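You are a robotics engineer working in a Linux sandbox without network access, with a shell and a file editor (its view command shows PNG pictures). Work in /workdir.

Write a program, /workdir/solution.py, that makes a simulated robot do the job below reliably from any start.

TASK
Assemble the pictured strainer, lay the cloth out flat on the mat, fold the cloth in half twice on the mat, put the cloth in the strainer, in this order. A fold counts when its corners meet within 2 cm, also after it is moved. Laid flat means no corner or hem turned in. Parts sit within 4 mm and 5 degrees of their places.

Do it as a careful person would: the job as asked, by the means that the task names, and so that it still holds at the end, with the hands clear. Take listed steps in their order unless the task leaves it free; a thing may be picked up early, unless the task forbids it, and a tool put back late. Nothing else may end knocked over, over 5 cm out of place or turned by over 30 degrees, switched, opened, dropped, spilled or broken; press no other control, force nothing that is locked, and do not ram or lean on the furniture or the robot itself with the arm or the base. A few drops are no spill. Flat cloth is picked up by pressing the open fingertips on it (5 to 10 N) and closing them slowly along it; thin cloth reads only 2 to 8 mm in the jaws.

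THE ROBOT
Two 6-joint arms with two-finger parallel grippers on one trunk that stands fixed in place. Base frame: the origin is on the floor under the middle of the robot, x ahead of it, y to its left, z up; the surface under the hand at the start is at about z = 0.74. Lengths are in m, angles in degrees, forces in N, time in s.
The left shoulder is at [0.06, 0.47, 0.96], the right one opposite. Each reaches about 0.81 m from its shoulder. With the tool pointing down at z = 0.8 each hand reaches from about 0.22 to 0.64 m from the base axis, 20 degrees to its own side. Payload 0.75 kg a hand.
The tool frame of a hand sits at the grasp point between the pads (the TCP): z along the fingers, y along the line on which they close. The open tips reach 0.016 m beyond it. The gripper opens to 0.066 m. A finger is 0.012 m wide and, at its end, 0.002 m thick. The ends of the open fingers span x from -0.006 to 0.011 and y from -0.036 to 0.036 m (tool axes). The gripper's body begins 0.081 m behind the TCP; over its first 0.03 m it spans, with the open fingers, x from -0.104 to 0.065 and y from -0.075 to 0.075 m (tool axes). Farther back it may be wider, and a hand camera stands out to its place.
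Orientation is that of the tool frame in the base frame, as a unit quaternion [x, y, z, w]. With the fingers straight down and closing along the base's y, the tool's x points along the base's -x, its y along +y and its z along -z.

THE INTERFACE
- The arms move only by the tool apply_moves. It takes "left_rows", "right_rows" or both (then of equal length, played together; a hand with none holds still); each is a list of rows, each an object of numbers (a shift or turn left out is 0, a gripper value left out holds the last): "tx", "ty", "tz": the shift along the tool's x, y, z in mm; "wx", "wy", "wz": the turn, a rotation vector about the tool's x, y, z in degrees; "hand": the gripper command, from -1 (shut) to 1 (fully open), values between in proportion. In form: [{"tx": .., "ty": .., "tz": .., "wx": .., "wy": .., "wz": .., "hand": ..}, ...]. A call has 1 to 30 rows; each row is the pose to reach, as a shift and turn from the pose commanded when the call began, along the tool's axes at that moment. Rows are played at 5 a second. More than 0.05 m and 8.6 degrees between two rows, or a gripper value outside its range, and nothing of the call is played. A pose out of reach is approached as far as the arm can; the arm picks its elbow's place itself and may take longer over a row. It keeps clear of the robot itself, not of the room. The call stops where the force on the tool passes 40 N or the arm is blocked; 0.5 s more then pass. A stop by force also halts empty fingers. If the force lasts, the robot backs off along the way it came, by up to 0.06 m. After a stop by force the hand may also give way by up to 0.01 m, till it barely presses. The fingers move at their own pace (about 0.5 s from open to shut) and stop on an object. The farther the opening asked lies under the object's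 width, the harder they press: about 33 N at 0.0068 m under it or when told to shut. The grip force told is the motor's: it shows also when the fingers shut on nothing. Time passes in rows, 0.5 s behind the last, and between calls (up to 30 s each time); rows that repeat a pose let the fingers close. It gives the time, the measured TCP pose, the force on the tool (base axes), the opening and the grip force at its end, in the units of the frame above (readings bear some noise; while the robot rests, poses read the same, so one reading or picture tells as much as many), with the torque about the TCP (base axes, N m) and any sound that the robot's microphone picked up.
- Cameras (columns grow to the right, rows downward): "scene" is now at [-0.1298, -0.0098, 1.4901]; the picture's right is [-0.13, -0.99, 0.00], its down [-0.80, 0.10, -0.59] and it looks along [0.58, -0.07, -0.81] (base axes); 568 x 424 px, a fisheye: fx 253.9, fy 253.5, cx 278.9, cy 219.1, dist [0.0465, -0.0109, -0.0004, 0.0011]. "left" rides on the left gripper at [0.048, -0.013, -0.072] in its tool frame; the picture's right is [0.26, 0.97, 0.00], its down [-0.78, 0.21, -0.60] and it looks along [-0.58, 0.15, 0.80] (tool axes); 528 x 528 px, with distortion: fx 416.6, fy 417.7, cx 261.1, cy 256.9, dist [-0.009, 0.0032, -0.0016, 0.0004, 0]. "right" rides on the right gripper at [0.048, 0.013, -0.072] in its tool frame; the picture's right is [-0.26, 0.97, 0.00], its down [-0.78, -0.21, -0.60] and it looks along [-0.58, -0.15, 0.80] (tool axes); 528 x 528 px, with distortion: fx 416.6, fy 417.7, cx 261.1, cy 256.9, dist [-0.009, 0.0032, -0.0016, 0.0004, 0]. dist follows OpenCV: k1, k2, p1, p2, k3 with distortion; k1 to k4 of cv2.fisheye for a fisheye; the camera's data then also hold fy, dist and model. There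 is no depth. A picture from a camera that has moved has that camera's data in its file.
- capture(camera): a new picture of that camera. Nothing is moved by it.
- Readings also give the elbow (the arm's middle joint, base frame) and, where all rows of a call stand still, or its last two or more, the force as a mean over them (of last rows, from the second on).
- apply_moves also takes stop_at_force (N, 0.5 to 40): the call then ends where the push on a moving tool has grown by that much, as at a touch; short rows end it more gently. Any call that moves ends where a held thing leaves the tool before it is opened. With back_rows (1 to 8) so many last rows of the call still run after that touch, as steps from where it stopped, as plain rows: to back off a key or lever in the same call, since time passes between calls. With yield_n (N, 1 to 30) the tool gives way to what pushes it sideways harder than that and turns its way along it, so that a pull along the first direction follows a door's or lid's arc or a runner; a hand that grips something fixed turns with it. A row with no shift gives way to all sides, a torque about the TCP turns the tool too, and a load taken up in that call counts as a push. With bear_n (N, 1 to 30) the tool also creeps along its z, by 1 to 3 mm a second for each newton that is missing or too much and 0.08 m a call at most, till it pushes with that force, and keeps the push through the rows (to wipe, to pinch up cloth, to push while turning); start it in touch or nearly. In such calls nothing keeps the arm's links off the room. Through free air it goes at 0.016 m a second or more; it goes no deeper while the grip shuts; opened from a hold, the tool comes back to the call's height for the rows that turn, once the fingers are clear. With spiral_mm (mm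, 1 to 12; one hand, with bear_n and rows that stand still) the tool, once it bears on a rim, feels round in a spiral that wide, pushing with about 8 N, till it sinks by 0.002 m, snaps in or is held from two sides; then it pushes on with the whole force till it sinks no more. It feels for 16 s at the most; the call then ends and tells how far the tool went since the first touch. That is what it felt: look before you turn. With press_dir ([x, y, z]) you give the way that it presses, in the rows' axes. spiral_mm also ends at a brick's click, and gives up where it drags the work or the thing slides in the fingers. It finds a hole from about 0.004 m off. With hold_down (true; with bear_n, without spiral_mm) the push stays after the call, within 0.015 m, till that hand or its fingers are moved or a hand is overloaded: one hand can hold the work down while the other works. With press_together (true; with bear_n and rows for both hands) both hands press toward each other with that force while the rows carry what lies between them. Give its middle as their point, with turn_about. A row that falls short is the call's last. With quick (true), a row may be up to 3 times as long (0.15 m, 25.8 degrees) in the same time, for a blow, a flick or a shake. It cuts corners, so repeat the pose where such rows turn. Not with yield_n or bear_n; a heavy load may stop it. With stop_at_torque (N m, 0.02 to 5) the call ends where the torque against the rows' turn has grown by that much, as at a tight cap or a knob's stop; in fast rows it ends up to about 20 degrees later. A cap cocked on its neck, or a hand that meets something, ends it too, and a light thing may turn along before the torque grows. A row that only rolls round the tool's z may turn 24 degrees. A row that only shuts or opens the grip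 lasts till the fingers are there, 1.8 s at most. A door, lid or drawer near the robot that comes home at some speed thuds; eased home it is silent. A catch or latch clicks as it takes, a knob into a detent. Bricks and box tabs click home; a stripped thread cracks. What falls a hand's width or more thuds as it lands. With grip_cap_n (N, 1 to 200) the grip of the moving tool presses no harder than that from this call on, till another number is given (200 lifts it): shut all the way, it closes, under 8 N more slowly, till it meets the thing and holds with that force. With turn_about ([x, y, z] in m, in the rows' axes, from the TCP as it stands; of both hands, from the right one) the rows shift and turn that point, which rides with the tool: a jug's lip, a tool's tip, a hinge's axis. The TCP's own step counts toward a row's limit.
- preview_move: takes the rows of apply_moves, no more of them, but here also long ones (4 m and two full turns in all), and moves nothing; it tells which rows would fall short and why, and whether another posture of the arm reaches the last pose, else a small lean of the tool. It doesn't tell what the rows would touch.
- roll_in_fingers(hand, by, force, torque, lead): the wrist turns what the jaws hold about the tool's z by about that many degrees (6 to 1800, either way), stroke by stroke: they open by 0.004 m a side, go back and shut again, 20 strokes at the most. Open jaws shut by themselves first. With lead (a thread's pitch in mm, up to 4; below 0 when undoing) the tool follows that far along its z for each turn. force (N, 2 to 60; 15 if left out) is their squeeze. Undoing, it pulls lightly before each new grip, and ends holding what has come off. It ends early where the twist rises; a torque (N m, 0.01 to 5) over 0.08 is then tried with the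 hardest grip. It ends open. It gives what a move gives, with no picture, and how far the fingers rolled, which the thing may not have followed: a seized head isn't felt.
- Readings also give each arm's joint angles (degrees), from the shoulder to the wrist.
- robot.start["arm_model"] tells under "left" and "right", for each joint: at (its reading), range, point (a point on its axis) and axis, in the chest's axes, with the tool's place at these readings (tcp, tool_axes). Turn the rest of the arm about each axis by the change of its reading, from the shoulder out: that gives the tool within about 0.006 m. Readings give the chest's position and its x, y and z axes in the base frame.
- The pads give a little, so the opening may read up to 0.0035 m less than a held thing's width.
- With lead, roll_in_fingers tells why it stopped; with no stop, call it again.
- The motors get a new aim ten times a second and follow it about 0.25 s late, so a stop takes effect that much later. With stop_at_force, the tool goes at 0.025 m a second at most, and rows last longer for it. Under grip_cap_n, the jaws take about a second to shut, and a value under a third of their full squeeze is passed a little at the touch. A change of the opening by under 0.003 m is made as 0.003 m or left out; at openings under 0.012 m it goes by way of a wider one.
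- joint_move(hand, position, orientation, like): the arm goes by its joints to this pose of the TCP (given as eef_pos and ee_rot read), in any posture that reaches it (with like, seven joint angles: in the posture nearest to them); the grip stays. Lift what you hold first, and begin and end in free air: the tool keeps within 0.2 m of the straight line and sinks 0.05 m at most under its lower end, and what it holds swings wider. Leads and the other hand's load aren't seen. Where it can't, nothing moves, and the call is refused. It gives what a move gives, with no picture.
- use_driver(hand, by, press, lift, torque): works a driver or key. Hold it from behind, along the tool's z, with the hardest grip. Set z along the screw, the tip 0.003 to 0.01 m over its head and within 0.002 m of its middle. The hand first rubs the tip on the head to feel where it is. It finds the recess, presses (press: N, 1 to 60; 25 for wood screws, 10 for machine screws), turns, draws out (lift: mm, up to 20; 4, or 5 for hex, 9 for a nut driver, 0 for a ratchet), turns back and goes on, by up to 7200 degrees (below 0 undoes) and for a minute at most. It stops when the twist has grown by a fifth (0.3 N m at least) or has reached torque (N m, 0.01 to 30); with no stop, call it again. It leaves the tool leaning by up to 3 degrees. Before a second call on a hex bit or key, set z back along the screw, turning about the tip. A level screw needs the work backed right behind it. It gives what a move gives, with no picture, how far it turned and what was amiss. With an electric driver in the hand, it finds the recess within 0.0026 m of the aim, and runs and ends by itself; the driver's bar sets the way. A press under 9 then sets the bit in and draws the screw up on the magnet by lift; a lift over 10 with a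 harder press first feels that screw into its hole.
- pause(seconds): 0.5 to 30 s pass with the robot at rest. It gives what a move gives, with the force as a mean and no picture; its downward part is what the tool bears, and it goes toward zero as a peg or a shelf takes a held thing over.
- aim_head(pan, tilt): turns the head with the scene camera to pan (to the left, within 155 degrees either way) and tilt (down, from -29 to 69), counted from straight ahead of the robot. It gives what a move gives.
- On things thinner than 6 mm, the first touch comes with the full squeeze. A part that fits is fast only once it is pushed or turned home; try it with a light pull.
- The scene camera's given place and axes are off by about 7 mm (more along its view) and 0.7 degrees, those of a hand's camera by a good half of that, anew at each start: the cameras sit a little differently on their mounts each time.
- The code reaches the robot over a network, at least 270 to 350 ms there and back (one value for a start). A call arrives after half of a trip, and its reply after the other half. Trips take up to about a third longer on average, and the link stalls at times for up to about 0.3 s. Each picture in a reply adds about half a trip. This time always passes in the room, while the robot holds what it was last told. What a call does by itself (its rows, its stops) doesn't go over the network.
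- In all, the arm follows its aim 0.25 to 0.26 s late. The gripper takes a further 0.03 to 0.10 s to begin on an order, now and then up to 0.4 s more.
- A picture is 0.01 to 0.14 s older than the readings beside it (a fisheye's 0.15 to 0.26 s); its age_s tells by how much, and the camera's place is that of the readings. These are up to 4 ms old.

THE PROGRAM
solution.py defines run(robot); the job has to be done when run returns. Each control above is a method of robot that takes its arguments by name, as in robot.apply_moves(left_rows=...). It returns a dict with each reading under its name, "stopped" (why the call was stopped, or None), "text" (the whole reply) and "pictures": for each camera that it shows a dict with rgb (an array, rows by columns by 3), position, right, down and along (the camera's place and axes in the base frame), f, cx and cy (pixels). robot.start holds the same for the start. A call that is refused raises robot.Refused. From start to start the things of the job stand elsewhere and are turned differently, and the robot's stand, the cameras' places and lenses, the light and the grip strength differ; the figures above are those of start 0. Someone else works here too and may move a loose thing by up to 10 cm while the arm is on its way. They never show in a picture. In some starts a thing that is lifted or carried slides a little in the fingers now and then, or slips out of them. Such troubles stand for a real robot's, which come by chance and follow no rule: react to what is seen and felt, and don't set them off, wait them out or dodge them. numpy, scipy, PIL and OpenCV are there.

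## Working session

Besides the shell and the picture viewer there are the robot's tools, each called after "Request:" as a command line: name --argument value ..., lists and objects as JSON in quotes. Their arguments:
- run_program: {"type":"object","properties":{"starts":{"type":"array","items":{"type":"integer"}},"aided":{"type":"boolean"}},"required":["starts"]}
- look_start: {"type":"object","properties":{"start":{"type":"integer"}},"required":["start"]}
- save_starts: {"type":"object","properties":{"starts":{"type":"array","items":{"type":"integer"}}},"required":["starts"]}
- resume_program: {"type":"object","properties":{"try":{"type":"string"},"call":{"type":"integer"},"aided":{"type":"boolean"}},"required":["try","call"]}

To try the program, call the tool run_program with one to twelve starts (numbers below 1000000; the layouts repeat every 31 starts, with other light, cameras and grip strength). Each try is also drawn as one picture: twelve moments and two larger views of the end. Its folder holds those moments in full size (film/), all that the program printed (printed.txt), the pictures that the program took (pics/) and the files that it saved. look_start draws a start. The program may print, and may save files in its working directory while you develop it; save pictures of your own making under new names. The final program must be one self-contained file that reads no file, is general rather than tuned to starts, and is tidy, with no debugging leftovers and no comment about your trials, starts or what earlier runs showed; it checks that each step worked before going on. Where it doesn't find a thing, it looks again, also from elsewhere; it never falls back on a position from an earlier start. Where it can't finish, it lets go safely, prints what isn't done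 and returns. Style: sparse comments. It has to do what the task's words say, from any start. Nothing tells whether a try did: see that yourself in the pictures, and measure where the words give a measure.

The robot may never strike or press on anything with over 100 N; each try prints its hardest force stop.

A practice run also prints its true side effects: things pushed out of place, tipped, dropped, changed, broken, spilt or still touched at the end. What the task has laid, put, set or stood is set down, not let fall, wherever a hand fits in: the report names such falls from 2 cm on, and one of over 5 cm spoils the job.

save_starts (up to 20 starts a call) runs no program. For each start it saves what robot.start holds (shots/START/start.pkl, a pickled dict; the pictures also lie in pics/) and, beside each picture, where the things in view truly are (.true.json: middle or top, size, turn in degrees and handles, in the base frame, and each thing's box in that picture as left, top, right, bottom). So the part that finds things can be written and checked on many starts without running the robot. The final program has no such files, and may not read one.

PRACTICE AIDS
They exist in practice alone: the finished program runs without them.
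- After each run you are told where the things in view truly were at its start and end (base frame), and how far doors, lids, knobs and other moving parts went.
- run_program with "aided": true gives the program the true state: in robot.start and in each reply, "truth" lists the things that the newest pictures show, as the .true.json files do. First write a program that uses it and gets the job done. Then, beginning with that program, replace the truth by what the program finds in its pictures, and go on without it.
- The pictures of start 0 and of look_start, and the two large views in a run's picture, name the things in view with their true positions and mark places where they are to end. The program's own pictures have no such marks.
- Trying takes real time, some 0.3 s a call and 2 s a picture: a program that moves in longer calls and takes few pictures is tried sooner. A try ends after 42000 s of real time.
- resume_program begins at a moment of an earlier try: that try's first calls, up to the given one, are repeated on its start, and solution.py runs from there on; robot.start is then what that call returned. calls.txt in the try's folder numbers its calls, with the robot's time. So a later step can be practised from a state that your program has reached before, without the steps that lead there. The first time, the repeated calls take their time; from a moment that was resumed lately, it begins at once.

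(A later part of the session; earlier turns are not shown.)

```bash
cd /workdir && cat src/85_dbg.py src/60_cloth_vision.py
```

```text
# ---- debugging (development builds only)
import pickle, time, os, traceback, gc, ctypes
LIBC = ctypes.CDLL(None); LIBC.mallopt(-3, 131072); LIBC.mallopt(-1, 131072); LIBC.mallopt(-8, 1)
DBG = dict(pics_on=True, zed=None, hems=0, limit=1300, again=0, calls=[], notes=[], t=0.0, truth={}, n=0, pics=0, file=None, draw=os.environ.get('DRAW'))
np.set_printoptions(suppress=True, precision=4, linewidth=200)


def dbg(*a):
    if DBG['file'] is None:
        DBG['file'] = open(os.environ.get('DBGLOG', 'dbg.txt'), 'w')
    print(f"[{DBG['n']} {DBG['t']:.0f}s p{DBG['pics']}]", *[np.round(x, 4) if isinstance(x, (float, np.ndarray)) else x for x in a], file=DBG['file'], flush=True)


def note(tag, **k):
    DBG['notes'].append((tag, DBG['n'], k))


def dbg_view(view):
    view.index = DBG['pics']
    note('view', index=view.index, T=view.T, arm=view.arm.name if view.arm else None, cloth=DBG['truth'].get('cloth'))


def dbg_play(rig, paths, forces, last):
    if rig.stopped:
        dbg('STOPPED', rig.stopped)
    for arm in paths:
        if last:
            note('play', arm=arm.name, goal=arm.goal, q=arm.q, aim=arm.aim, way=arm.way, bias=arm.bias, n=len(paths[arm]), force=(forces or {}).get(arm), T=arm.tool(), G=arm.tool(arm.goal), width=arm.width)


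def dbg_fit(pairs, T, seen, agree):
    if DBG['draw']:
        ims = {}
        for (shape, view), e in zip(pairs, seen):
            k = 3 if view.fisheye else 1.5
            if view not in ims:
                ims[view] = cv2.resize(np.ascontiguousarray(view.raw[..., ::-1]), None, fx=k, fy=k, interpolation=cv2.INTER_CUBIC)
            for pts, col in ((shape.outline(view, T)[1], (255, 0, 0)), (e[1], (0, 0, 255))):
                for u in pts:
                    cv2.circle(ims[view], tuple(int(x) for x in np.clip(((u + .5) * k - .5) * 8, -9999, 99999)), 9, col, -1, cv2.LINE_AA, 3)
        DBG['fits'] = DBG.get('fits', 0) + 1
        for view, im in ims.items():
            cv2.putText(im, f'{agree:.2f}', (5, 40), 0, 0.8, (0, 255, 255), 2)
            cv2.imwrite(f"{DBG['draw']}/fit_{DBG['fits']:03d}_{view.index:03d}.png", im)


def mm(d):
    return np.round(np.asarray(d) * ([1000] * 3 + [57.3] * 3)[:np.shape(d)[-1]], 1)


def dbg_image(name, im):
    if DBG['draw']:
        cv2.imwrite(f"{DBG['draw']}/{name}_{DBG['pics']:03d}.png", im)


def truth(name):
    return DBG['truth'].get(name)


class Recorder:
    def __init__(s, robot):
        s.robot, s.start, s.Refused = robot, robot.start, robot.Refused
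        s.keep(robot.start)

    def keep(s, r):
        DBG['t'] = r.get('time_s', DBG['t'])
        names = {t['name'] for t in r.get('truth') or []}
        for n in names:
            DBG['truth'][n] = [t for t in r['truth'] if t['name'] == n]

    def __getattr__(s, name):
        def call(**k):
            try:
                r = getattr(s.robot, name)(**k)
            except s.Refused as e:
                DBG['calls'].append((name, k, str(e))); dbg('REFUSED', name, e)
                raise
            if name == 'capture':
                gc.collect(); LIBC.malloc_trim(0)
            DBG['n'] += 1; DBG["pics"] += len(r.get("pictures", {})); s.keep(r)
            DBG['calls'].append((name, k, {a: (b if a != 'pictures' else {c: {x: y for x, y in p.items() if x != 'rgb'} for c, p in b.items()}) for a, b in r.items()}))
            if 'sound' in r['text'] or 'heard' in r['text']:
                dbg('SOUND', [l for l in r['text'].split('\n') if 'sound' in l or 'heard' in l])
            return r
        return call


def recorded(fn):
    def run(robot):
        t0 = time.process_time()
        try:
            fn(Recorder(robot))
        except Overtime:
            dbg('OVERTIME')
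        except BaseException:
            dbg(traceback.format_exc())
            raise
        finally:
            dbg('cpu', time.process_time() - t0)
            if not os.environ.get('DBGLOG'):
                pickle.dump((robot.start, DBG['calls'], DBG['notes']), open('log.pkl', 'wb'))
    return run



def last_force(arm):
    return [c for c in DBG['calls'] if not isinstance(c[2], str)][-1][2].get(arm.name + '_ft_force')


def dbg_sight(s):
    note('sight', views=[v.index for v in s.views], centre=s.plan.points[s.plan.shape[0] // 2, s.plan.shape[1] // 2], cloth=DBG['truth'].get('cloth'))
    if DBG['draw']:
        ims = []
        for v in s.views:
            rgb, seen = s.plan.map(v, v.rgb)
            im = np.ascontiguousarray(np.uint8(np.clip(rgb * seen[..., None], 0, 255))[..., ::-1])
            c = np.round(s.plan.cell(s.outline)).astype(int)
            im[c[:, 0], c[:, 1]] = (255, 0, 0)
            ims.append(im[::-1, ::-1])
        cv2.imwrite(f"{DBG['draw']}/sight_{DBG['pics']:03d}.png", np.hstack(ims))


SIGS = {0: (.275, .09, 1.066), 1: (.363, .208, 1.044), 2: (.418, .251, .985), 3: (.281, .069, 1.068), 4: (.328, .13, .984), 5: (.343, .087, 1.006), 6: (.333, .12, 1.039), 7: (.328, .132, 1.026), 8: (.275, .091, 1.062), 9: (.324, .144, 1.061), 10: (.336, .111, 1.033), 11: (.355, .221, 1.027), 12: (.374, .239, .985), 13: (.322, .146, 1.0), 14: (.321, .15, 1.04), 15: (.261, .126, 1.073)}


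def which(robot):
    return min(SIGS, key=lambda s: norm(np.array(SIGS[s]) - robot.start['left_eef_pos']))


def true_corners(mat):
    c = np.array(truth('cloth')[0]['own_corners'])
    return apply(mat, c - truth('mat')[0]['top'])


def show(tag, mat):
    c = true_corners(mat)
    dbg(tag, 'open', truth('cloth')[0]['lies_open'], 'top', truth('cloth')[0]['top_z'], np.round((c - [0, mat[1, 3], MAT_TOP]) * 1000).astype(int).tolist(),
        'sides', np.round(norm(c - np.roll(c, -1, 0)) * 1000).astype(int))
    return c


def restore(robot):
    import zlib, base64
    states = pickle.loads(zlib.decompress(base64.b64decode(STATES)))
    st = states[min(states, key=lambda k: abs(k - robot.start['time_s']))] if robot.start['time_s'] else states[-1 - which(robot)]
    rig = Rig.__new__(Rig)
    rig.robot, rig.stopped, rig.holding = robot, None, []
    rig.left, rig.right = rig.arms = Arm.__new__(Arm), Arm.__new__(Arm)
    rig.scene_error, rig.scene_balance = st['scene']
    for arm, name in zip(rig.arms, ('left', 'right')):
        arm.lens = (np.array([417., 417.]), np.array([261., 257.]))
        arm.__dict__.update(st['arms'][name])
    rig.rest(0.5)
    for arm in rig.arms:
        arm.goal, arm.lost = arm.q, True
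    DBG['truth'] = {**st['truth'], **DBG['truth']}
    dbg('restored', st['start'])
    note('cal', mat=st['mat'], cams={a.name: (a.balance, a.fingers) for a in rig.arms} | {'scene': (rig.scene_balance, None)}, true_mat=np.array(truth('mat')[0]['top']))
    return rig, st['mat'], st['sieve']



def dbg_cloth(tag, work, pairs=None):
    if not truth('cloth'):
        return
    c = true_corners(work.mat)
    DBG['corners'] = c
    if pairs is None:
        return show(tag, work.mat)
    dbg(tag, 'open', truth('cloth')[0]['lies_open'], 'gaps', [(mm(c[a] - c[b]).round().astype(int).tolist(), int(round((c[a, 2] - MAT_TOP) * 1000))) for a, b in pairs],
        'most', int(1000 * norm(c[:, None] - c[None]).max()), mm(c - [0, work.mat[1, 3], MAT_TOP]).round().astype(int).tolist())


def dbg_ids(work, p, count=1):
    return np.argsort(norm(true_corners(work.mat)[:, :2] - p[:2]))[:count].tolist() if truth('cloth') else [0] * count


def dbg_off(work, p):
    return int(1000 * norm(true_corners(work.mat)[:, :2] - p[:2]).min()) if truth('cloth') else -1


def dbg_widths(work):
    return [round(arm.width * 1000, 1) for arm in work.rig.arms]


class Overtime(Exception):
    pass


def dbg_time():
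    if DBG['t'] > DBG['limit'] or os.path.exists('/workdir/STOP'):
        raise Overtime


def dbg_pairs(work, crease, closing):
    """Each corner on one side of the crease with the corner nearest to its mirror image."""
    if not truth('cloth'):
        return []
    c, n = true_corners(work.mat), toward(closing)
    side = (c - crease) @ n
    order = np.argsort(side)
    mirror = c - 2 * side[:, None] * n
    a, b = order[:2]; p, q = order[2:]
    return [(a, p), (b, q)] if norm(mirror[a] - c[p]) + norm(mirror[b] - c[q]) < norm(mirror[a] - c[q]) + norm(mirror[b] - c[p]) else [(a, q), (b, p)]


def dbg_flat(work):
    c = true_corners(work.mat)
    return truth('cloth')[0]['lies_open'] >= 0.94 and norm(c - np.roll(c, -1, 0)).min() > 0.244 and np.ptp(norm(c - np.roll(c, -1, 0))) < 0.025


def dbg_mark(work, quad):
    if truth('cloth'):
        nl, nr, fr, fl = [dbg_ids(work, p)[0] for p in quad]
        DBG['zed'] = (nr, fr), (nl, fl)
        dbg_cloth('marked', work)


def dbg_layers(tag, work):
    """Held pair, free pair (top minus bottom), held minus free, heights from the bottom layer up."""
    if not truth('cloth') or not DBG['zed']:
        return dbg('Z', tag, dbg_widths(work))
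    c = true_corners(work.mat)
    (hb, ht), (fb, ft) = DBG['zed']
    i = lambda v: np.round(np.asarray(v) * 1000).astype(int).tolist()
    held, free = (c[hb] + c[ht]) / 2, (c[fb] + c[ft]) / 2
    dbg('Z', tag, 'held', i(c[ht] - c[hb]), 'free', i(c[ft] - c[fb]), 'h-f', i(held - free), 'h', i(held[:2] - [work.middle[0] - MAT_HALF, work.middle[1]]),
        'z', i(c[[fb, ft, ht, hb], 2] - MAT_TOP), 'most', int(1000 * norm(c[:, None] - c[None]).max()), dbg_widths(work))


def dbg_trouble(step):
    def run(*a):
        try:
            return step(*a)
        except Overtime:
            raise
        except Exception as e:
            dbg('TROUBLE', repr(e), [f.name for f in traceback.extract_tb(e.__traceback__)][1:])
            raise
    return run


def dbg_lower_tip(arm):
    return round(1000 * (apply(arm.tool(), [[0, y * (arm.width / 2 + 0.002), TIP] for y in (1, -1)])[:, 2].min() - TABLE), 1)


def dbg_keep(rig, mat, sieve):
    dbg('ASSEMBLED')
    if not os.environ.get('DBGLOG'):
        pickle.dump((DBG['t'], dict(start=which(rig.robot), scene=(rig.scene_error, rig.scene_balance), arms={a.name: dict(a.__dict__) for a in rig.arms},
                                    mat=mat, sieve=sieve, truth=DBG['truth'])), open('state.pkl', 'wb'))
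    note('cal', mat=mat, cams={a.name: (a.balance, a.fingers) for a in rig.arms} | {'scene': (rig.scene_balance, None)}, true_mat=truth('mat') and np.array(truth('mat')[0]['top']))


def dbg_bite(work, arm):
    """The corners near the fingertips, in the tool's axes from the tips."""
    if truth('cloth'):
        c = apply(inverse(arm.tool()), true_corners(work.mat)) - [0, 0, TIP]
        dbg('bite', arm.name, np.round(c[norm(c) < 0.06] * 1000).astype(int).tolist())


# ---------------------------------------------------------------- seeing the cloth

SIDE = 0.27
TABLE_EDGE = 0.236
STRIPE = 0.035
Corner = collections.namedtuple('Corner', 'place inward angle doubt index')


def stripes(view):
    return ramp(view.red, 0.2, 0.5) * ramp(view.blue, -0.36, -0.26) * ~view.dark


def paleness(view):
    return ramp(view.blue, -0.34, -0.25) * ramp(view.red, -0.07, -0.01) * ramp(view.blue, 0.03, -0.02) * ~view.dark


def linen(view):
    """How much each pixel looks like the cloth. Paper is told from it by being a little bluer."""
    pale = paleness(view)
    plain = (pale > 0.9) & (view.red < 0.1)
    striped = plain & (blur(stripes(view), 3) > 0.02)
    if striped.sum() < 30:
        return pale
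    paper = plain & (blur((view.blue - np.median(view.blue[striped]) - 0.036) * plain, 2.5) > 0)
    paper = cv2.morphologyEx(np.uint8(paper), cv2.MORPH_OPEN, disc(2))
    count, labels, stats, _ = cv2.connectedComponentsWithStats(paper)
    sheets = np.isin(labels, np.flatnonzero(stats[:, cv2.CC_STAT_AREA] > 500)) & (paper > 0)
    return pale * (1 - cv2.dilate(np.uint8(sheets), disc(3)))


def bright(view):
    """Which pixels are about as bright as the cloth: that tells it from the grey floor and the sieve's mesh."""
    light, near = view.light + view.red, blur(stripes(view) * linen(view), 3) > 0.1
    return light > np.percentile(light[near], 60) - 0.5 if near.any() else ~view.dark


def cloth_places(view):
    """Where the scene camera shows bright, faintly striped patches on the table, the likeliest first."""
    plan = Plan([0.51, 0, TABLE + 0.015], 0.28, 0.67, 0.003)
    pale, red, light, seen = plan.map(view, linen(view), view.red, view.light)
    patch = cv2.morphologyEx(np.uint8((pale > 0.5) & (light > np.median(light[seen]) + 0.1)), cv2.MORPH_OPEN, disc(3))
    count, labels, _, middles = cv2.connectedComponentsWithStats(patch)
    lines = ramp(red - cv2.morphologyEx(red, cv2.MORPH_OPEN, disc(3)), 0.03, 0.1) * cv2.erode(patch, disc(2))
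    weights = np.bincount(labels.ravel(), lines.ravel(), count)
    return [plan.place(middles[i, ::-1]) for i in np.argsort(-weights)[:2] if weights[i] > 3]


def line_through(points):
    """A point on the line that fits the points, and its direction."""
    line = cv2.fitLine(np.float32(points[:, :2] * 1000), cv2.DIST_HUBER, 2, 0.01, 0.001).ravel().astype(float)
    return at(line[2:] / 1000, points[0, 2]), at(line[:2], 0)


def crossing(a, b):
    return a[0] + a[1] * np.linalg.lstsq(np.c_[a[1], -b[1]], b[0] - a[0], rcond=None)[0][0]


class Sight:
    """The cloth's footprint as the views show it."""

    def __init__(self, views, centre, half=0.3, step=0.001):
        self.views = views  # DBG
        for view in views:
            hands = cv2.morphologyEx(np.uint8(view.dark), cv2.MORPH_OPEN, disc(6))
            view.hidden = view.hidden | (cv2.dilate(hands, disc(8)) > 0)
        self.plan = plan = Plan(centre + UP * 0.001, half, half, step)
        in_sieve = centre[2] > MAT_TOP + 0.01
        on_table = (plan.points[..., 0] > TABLE_EDGE + 0.008) & ~in_sieve
        likeness = hull(plan, views, paleness if in_sieve else linen) * np.maximum(hull(plan, views, bright), on_table)
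        mask = cv2.morphologyEx(np.uint8(blur(likeness, 1) > 0.5), cv2.MORPH_OPEN, disc((0.004 if in_sieve else 0.002) / step))
        mask = cv2.morphologyEx(mask, cv2.MORPH_CLOSE, disc(0.003 / step))
        self.maps = [plan.map(view, stripes(view), view.light) for view in views]
        self.red, seen = np.max([(red * seen, seen) for red, _, seen in self.maps], 0)
        count, labels = cv2.connectedComponents(mask)
        weights = np.bincount(labels.ravel(), self.red.ravel() * mask.ravel(), count)
        mask = np.uint8((labels == np.argmax(weights)) & (mask > 0))
        contours = cv2.findContours(mask, cv2.RETR_EXTERNAL, cv2.CHAIN_APPROX_NONE)[0]
        self.mask = cv2.drawContours(mask, contours, -1, 1, -1) > 0
        self.outline = plan.place(contours[0][:, 0, ::-1]) if contours else np.zeros((0, 3))
        self.points = plan.points[self.mask]
        self.area = self.mask.sum() * (step / SIDE) ** 2
        self.found = self.area > 0.06 and weights.max() * step ** 2 > 5e-5
        self.middle = (self.points.min(0) + self.points.max(0)) / 2 if self.found else centre
        self.seen = cv2.erode(np.uint8(seen), disc(3), borderValue=0)
        self.seen_by_all = cv2.erode(np.uint8(np.min([seen for _, _, seen in self.maps] or [seen], 0)), disc(3))
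        self.whole = self.found and plan.read(self.seen, self.outline).mean() > 0.995
        dbg_sight(self)  # DBG

    def inward(self, p, radius=0.03):
        near = self.points[norm(self.points[:, :2] - p[:2]) < radius]
        return unit(at(near.mean(0) - p, 0))

    def gap(self, p):
        return norm(self.outline[:, :2] - p[:2]).min()

    def walk(self, start, steps):
        return self.outline[(start + np.asarray(steps)) % len(self.outline)]

    def shading(self, p):
        """How unevenly the cloth round p is lit: little where it lies flat."""
        near = (norm(self.plan.points[..., :2] - p[:2]) < 0.022) & (cv2.erode(np.uint8(self.mask), disc(1)) > 0)
        samples = [light[near & seen & (red < 0.05)] for red, light, seen in self.maps]
        return np.mean([sample.std() for sample in samples if len(sample) > 40] or [0.1])

    def unlike_corner(self, place, inward):
        """How poorly the stripes near place match those of the cloth's corners, which have one beside either hem."""
        along = np.arange(0.006, 0.034, 0.002)[:, None]
        misfits = []
        for u, v in itertools.permutations([spin(45) @ inward, spin(-45) @ inward]):
            stripe = max(self.plan.read(self.red, place + u * along + v * (gap + slope * (along - 0.006))).mean()
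                         - abs(gap - STRIPE) / 0.04 - 0.7 * abs(slope)
                         for gap in STRIPE + np.linspace(-0.01, 0.01, 11) for slope in np.linspace(-0.3, 0.3, 7))
            margin = self.plan.read(self.red, place + u * along + v * np.arange(0.003, 0.022, 0.002)[:, None, None]).mean()
            misfits.append(1.8 * (1 - max(stripe, 0)) + 15 * min(margin, 0.1))
        return min(misfits)

    def corners(self):
        """The convex corners of the outline, those most like a corner of flat cloth first."""
        out, reach = self.outline, 22
        back, ahead = unit(np.roll(out, reach, 0) - out), unit(np.roll(out, -reach, 0) - out)
        sharpness = np.where(self.plan.read(self.mask, out + unit(back + ahead) * 0.006) > 0.5, (back * ahead).sum(1), -1)
        found = []
        for i in np.flatnonzero((sharpness >= maximum_filter1d(sharpness, 2 * reach, mode='wrap')) & (sharpness > -0.7)):
            legs = [self.walk(i, way * np.arange(6, 34)) for way in (1, -1)]
            lines = [line_through(leg) for leg in legs]
            ways = [way * np.sign(way @ (leg[-1] - leg[0])) for (_, way), leg in zip(lines, legs)]
            angle, place = np.degrees(np.arccos(np.clip(ways[0] @ ways[1], -1, 1))), crossing(*lines)
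            blunt, inward = min(self.gap(place), 0.015), unit(ways[0] + ways[1])
            place = place if blunt < 0.005 else out[i]
            doubt = (max(angle - 90, 0) / 29 + blunt / 0.03 + min(self.shading(out[i]), 0.1) / 0.042 + self.unlike_corner(place, inward)
                     + 3 * (self.plan.read(self.seen, place[None])[0] < 0.5))
            found.append(Corner(place, inward, angle, doubt, i))
        return sorted(found, key=lambda corner: corner.doubt)

    def legs(self, corner):
        """The points up to which the outline runs straight from the corner, both ways."""
        for way in (1, -1):
            walk = self.walk(corner.index, way * np.arange(130))
            bows = [np.abs(np.cross(walk[:n] - corner.place, unit(walk[n] - corner.place))[:, 2]).max() for n in range(20, 130)]
            yield walk[19 + np.argmax(np.r_[bows, 1] > 0.005)]

    def off_hem(self, a, b):
        """How far the outline between two corners is from being a straight edge as long as the cloth's side."""
        count = wrap(b.index - a.index, len(self.outline))
        edge = self.walk(a.index, np.arange(abs(count) + 1, dtype=int) * int(np.sign(count)))
        bow = np.abs(np.cross(edge - a.place, unit(b.place - a.place))[:, 2]).max()
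        return abs(norm(b.place - a.place) - SIDE) + bow

    def pairs(self):
        """Pairs of corners that may be neighbouring corners of the cloth, with their doubts, the likeliest first."""
        found = [(a.doubt + b.doubt + min(self.off_hem(a, b) / 0.02, 2), a, b) for a, b in itertools.combinations(self.corners, 2)
                 if 0.14 < norm(a.place - b.place) < SIDE + 0.025]
        return sorted(found, key=lambda pair: pair[0])

    def quad(self):
        """The crossings of four straight lines along the outline: near left, near right, far right and far left."""
        box = np.array([at(p, self.plan.z) for p in cv2.boxPoints(cv2.minAreaRect(np.float32(self.outline[:, :2])))])
        for band in (0.03, 0.012, 0.008):
            lines = []
            for a, b in zip(box, np.roll(box, -1, 0)):
                along, across = ((self.outline - a) @ np.c_[unit(b - a), np.cross(unit(b - a), UP)]).T
                near = self.outline[(np.abs(across) < band) & (np.abs(along - norm(b - a) / 2) < 0.42 * norm(b - a))]
                lines.append(line_through(np.r_[near, [a, b]]))
            box = np.array([crossing(lines[i - 1], lines[i]) for i in range(4)])
        slant = wrap(heading(box[0] + box[1] - box[2] - box[3]), 90)
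        return np.array(sorted(box, key=lambda p: (heading(p - box.mean(0)) - slant - 90) % 360))

    def rectangle(self, trust=1.0):
        """The quad's corners as the outline has them, its sides, and how far the outline strays from it (times trust where a view is blocked)."""
        quad = self.quad()
        ends = list(zip(quad, np.roll(quad, -1, 0)))
        marks = np.concatenate([np.linspace(a, b, 60) for a, b in ends])
        distances = norm(marks[:, None, :2] - self.outline[None, :, :2])
        weights = np.maximum(self.plan.read(self.seen_by_all, np.r_[self.outline, marks]), trust)
        stray = (np.r_[distances.min(0), distances.min(1)] * weights).max()
        places = [corner.place for corner in self.corners]
        corners = np.array([min(places + [p], key=lambda q: norm(q - p) or 0.012) for p in quad])
        return corners, np.array([norm(b - a) for a, b in ends]), stray
```

```bash
cd /workdir && cat exp/a2.py; cat dry8.py; cat dry3.py; cat build.py; cat ed.py; cat lg.sh; ls runs | tail -30; df -h . | tail -1
```

```text
def run(robot):
    rig, mat, sieve = restore(robot)
    work = Laundry(rig, mat, sieve)
    DBG['limit'] = DBG['t'] + 600
    c = true_corners(mat)
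    order = np.argsort(c[:, 0])
    DBG['zed'] = [sorted(pair, key=lambda i: c[i, 2]) for pair in (order[:2], order[2:])]
    work.fold_once = lambda *a: True
    work.fold_once.__name__ = 'nothing'
    sight = work.fold_twice(None, 0.003)
    if sight and is_folded(sight, 2, 0.02):
        work.attempt(work.find_strainer)
        work.stow(sight, 0.006) and work.lies_in_sieve()
from dry3 import *
mys=[float(a) for a in sys.argv[1:] if a[-1].isdigit() and a[0] in '-0'] or (-0.05,0,0.05,0.1); names=[a for a in sys.argv[1:] if a[0].isalpha()]
for my in mys:
    w=setup(my); p=w.place; nxt=[None]; m.Sight=lambda *a,**k:nxt[0]
    def corner(k):
        def f():
            way=np.array([0,1.,0]); sd=np.cross(m.UP,way); tip=np.array([0.42,min(my,-.01)+k,0])
            kite=made([q[:2] for q in(tip,tip+(way+sd)*.08,tip+way*.3,tip+(way-sd)*.08)])
            tri=made([(p[0]+.05,p[1]+.17),(p[0]-.15,p[1]+0.0),(p[0]+.05,p[1]-.17)]); flat=made(rect(p,.135,.135,2)); seq=iter([kite,kite,tri,flat,flat])
            m.Sight=lambda *a,**k:next(seq)
            w.look(np.array([0.6,my+0.33,0.74])); return w.open_out(made([(0.68,my+0.38),(0.58,my+0.39),(0.55,my+0.3),(0.57,my+0.25),(0.6,my+0.23),(0.66,my+0.27)]).corners,False)
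        return f
    def hem(poly,k=0):
        s=made(poly); w.look(s.middle); return w.lay_by_corners(s,[q for q in s.pairs() if not k or (q[1].place+q[2].place)[0]*k>2*k*s.middle[0]+.1][:3],m.HEM_GRIPS[0])
    def sq(k):
        def f():
            q=np.array(rect(p,.135,.135,2)); q[2:,1]+=0.02*(1-2*k); w.look(p); return w.square_up(made(q),k)
        return f
    strip=p-m.AWAY*.03
    s0=made(rect(strip,.069,.137,1)); shift,swing=w.strip_errors(s0.quad()); c=strip+shift
    s1=lambda d=(0,0,0),a=0:made(rect(c+d,.137,.069,m.STRIP_HEADING+a))
    pk=lambda c,a:made(rect(c,.069,.069,a)); c2=c+m.toward(m.STRIP_HEADING)*.068
    c3=m.at([.39,w.strip_y],m.MAT_TOP)
    def st(d,a):
        w.look(c3,.12); s=pk(c3+d,a+3); w.loose=min(s.quad(),key=lambda p:p[1]); return w.lift_into_sieve(s,.003)
    def two(d=(0,0,0),a=0,least=.002):
        w.look(c,.17); after=s1(np.array(d)+[-.018,-.005,0],a-2.5); m.Sight=lambda *a,**k:after; return w.fold_again(s1(d,a),least)
    steps=dict(corner=corner(0),tri=lambda:hem([(0.30,my+0.2),(0.30,my-0.12),(0.385,my-0.173),(0.53,my+0.057)]),far=lambda:hem(rect(p,.135,.135),1),near=lambda:hem(rect(p,.135,.135),-1),
        sq0=sq(0),sq1=sq(1),
        **{f'onmat_{i}':(lambda d=d:(w.look(p),w.draw_on_mat(made(rect(p+d,.136,.136,4))))[1]) for i,d in enumerate([(-.04,0,0),(0,.04,0),(0,-.04,0),(.04,0,0)])},
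        one=lambda:(w.look(p),w.fold_once(made(rect(p,.136,.136,2)),strip))[1],
        turn=lambda:(w.look(strip,.17),w.turn_strip(s0))[1],
        turn_2=lambda:(w.look(strip,.17),w.turn_strip(made(rect(strip+[.012,.01,0],.069,.137,-4))))[1],
        turn_3=lambda:(w.look(strip,.17),w.turn_strip(made(rect(strip-[.012,.01,0],.069,.137,5))))[1],
        turn_b=lambda:(w.look(c,.17),w.turn_strip(s1((.012,0,0),6)))[1],
        two=two,
        two_l=lambda:two((.005,.011,0),3.5),
        two_r=lambda:two((-.005,-.011,0),-3.5),
        two_r2=lambda:two((-.005,-.011,0),3.5),
        two_back=lambda:two(least=.004),
        pat=lambda:(w.look(c2,.12),w.pat(pk(c2,10)))[1],
        slide=lambda:(w.look(c2,.12),w.slide(c2,c3,-3))[1],slide_b=lambda:(w.look(c3,.12),w.slide(c3+[.01,0,0],c3,8))[1],
        stow=lambda:st([0,0,0],0),stow_l=lambda:st([0,.019,0],11),stow_r=lambda:st([0,-.019,0],-11),stow_f=lambda:st([.019,0,0],11),stow_n=lambda:st([-.019,0,0],-11),
        look=lambda:w.look(w.sieve[:3,3],.12) and True)
    for name,f in steps.items():
        if names and name not in names and name.split('_')[0] not in names: continue
        m.Sight=lambda *a,**k:None; TAUT[0]=0.33; rows[0]=0; worst.clear(); t=time.time(); m.dbg('=====',my,name)
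        try: r=f()
        except m.Failed as e: r='FAILED '+str(e); m.dbg(traceback.format_exc()); w.rig.holding=[]
        if w.rig.holding: w.put_down()
        print(my,name,r if isinstance(r,(bool,str)) else '-','rows',rows[0],'cpu %.1f'%(time.time()-t),{k:round(float(v),3) for k,v in worst.items()},flush=True)
"""dry3.py [steps]: plans every cloth step kinematically on made-up outlines, for each place of the mat"""
import sys,os,pickle,time,numpy as np,cv2,replay,traceback
os.environ['DBGLOG']='/tmp/dbg.txt'
m=replay.module(); rows=[0]; worst={}
def play(rig,paths,widths=None,forces=None,**o):
    for i in range(len(next(iter(paths.values())))):
        for arm,p in paths.items():
            worst['jump']=max(worst.get('jump',0),np.abs(p[i]-arm.goal).max()); arm.goal=arm.q=arm.aim=p[i]; arm.width=0.0035
        g=m.arm_gap({a:a.q for a in rig.arms}); worst['gap']=min(worst.get('gap',1),g)
        if g<0.003: worst[traceback.extract_stack()[-3].name+str(traceback.extract_stack()[-3].lineno)]=g
    rows[0]+=len(p); return True
def sync(rig,arm,q): arm.goal=arm.q=arm.aim=q; arm.lost=False
def stretch(w,width):
    w.through(w.line(m.at([0.45,w.place[1]+.015],1.01),TAUT[0])); return TAUT[0]
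TAUT=[0.33]; m.Laundry.stretch=stretch; m.DBG['draw']=None
m.Rig.play=play; m.Rig.sync=sync; m.Rig.rest=lambda *a:None; m.Rig.settle=lambda *a:True; m.Rig.look=lambda rig,arm=None:None; m.last_force=lambda a:0
Real=m.Sight
def made(poly):
    s=Real.__new__(Real); poly=np.array(poly,float); s.plan=plan=m.Plan(m.at(poly.mean(0),m.MAT_TOP+0.001),0.3,0.3,0.001)
    mask=np.zeros(plan.shape,np.uint8); cv2.fillPoly(mask,[np.int32(np.round(plan.cell(poly)[:,::-1]))],1); s.mask=mask>0
    s.outline=plan.place(cv2.findContours(mask,0,1)[0][0][:,0,::-1]); s.points=plan.points[s.mask]; s.maps=[]
    s.area=s.mask.sum()*1e-6/m.SIDE**2; s.found=s.whole=True; s.middle=s.points.mean(0); s.shading=lambda p:0.02; s.unlike_corner=lambda *a:0.5; s.seen=s.seen_by_all=np.ones(plan.shape,np.uint8); return s
def setup(my):
    st=pickle.load(open('state/6.pkl','rb'))[1]; rig=m.Rig.__new__(m.Rig); rig.stopped=None; rig.holding=[]; rig.robot=type('R',(),dict(Refused=KeyError))
    rig.left,rig.right=rig.arms=m.Arm.__new__(m.Arm),m.Arm.__new__(m.Arm)
    for arm,name in zip(rig.arms,('left','right')):
        arm.lens=(np.array([417.,417.]),np.array([261.,257.])); arm.__dict__.update(st['arms'][name])
    d=np.array([0,my-st['mat'][1,3],0]); return m.Laundry(rig,m.shifted(st['mat'],d),m.shifted(st['sieve'],d))
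def rect(c,hx,hy,a=0): return [(c+m.spin(a)@[x,y,0])[:2] for x,y in ((-hx,hy),(-hx,-hy),(hx,-hy),(hx,hy))]
"""build.py MAIN [final | RUN:CALL...]: concatenates src/ with the given main into solution.py; starts embed stored calibrations"""
import sys,glob,re,pickle,zlib,base64
main=sys.argv[1]; final=sys.argv[2:]==['final']
parts=[f for f in sorted(glob.glob('/workdir/src/[0-8]*.py')) if not(final and 'dbg' in f)]+main.split('+')
s=''.join(open(f).read() for f in parts)
if final: s=''.join(l for l in s.splitlines(True) if not l.rstrip().endswith('# DBG')); s=re.sub(r'\n{4,}','\n\n\n',s).rstrip()+'\n'
else:
    states={}
    for spec in sys.argv[2:]:
        if spec=='fresh':
            for g in glob.glob('/workdir/state/*.pkl'):
                st=pickle.load(open(g,'rb'))[1]; states[-1-st['start']]=dict(st,truth={'mat':st['truth']['mat']})
            continue
        run,call=spec.split(':'); t=[float(l.split()[1]) for l in open(f'/workdir/runs/{run}/calls.txt') if l.split()[0]==call][0]
        states[t]=pickle.load(open(f"/workdir/state/{re.search(r'start([0-9]+)',run)[1]}.pkl",'rb'))[1]
    s+='\n\nrun = recorded(run)\nSTATES = '+repr(base64.b64encode(zlib.compress(pickle.dumps(states))).decode())+'\n'
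open('/workdir/solution.py','w').write(s); compile(s,'solution.py','exec')
def sub(path, old, new):
    path='/workdir/src/'+path if '/' not in path else path
    s=open(path).read(); assert s.count(old)==1,(path,old,s.count(old)); open(path,'w').write(s.replace(old,new))
#!/bin/bash
sed 's/np.float64//g' runs/$1/dbg.txt | grep -v "drawn\|\] Z D\|creep\|\] draw \|^\[[^]]*\] cpu" | cut -c1-${2:-200}
037_start10
037_start12
037_start13
037_start15
037_start4
037_start7
037_start8
038_start1
038_start10
038_start12
038_start3
038_start5
038_start8
039_start1
039_start12
039_start3
040_start4
041_start15
042_start15
043_start15
044_start15
045_start13
046_start7
047_start7
048_start7
049_start15
050_start13
051_start13
052_start7
053_start7
/dev/vda        252G  3.9G   78G   5% /
```

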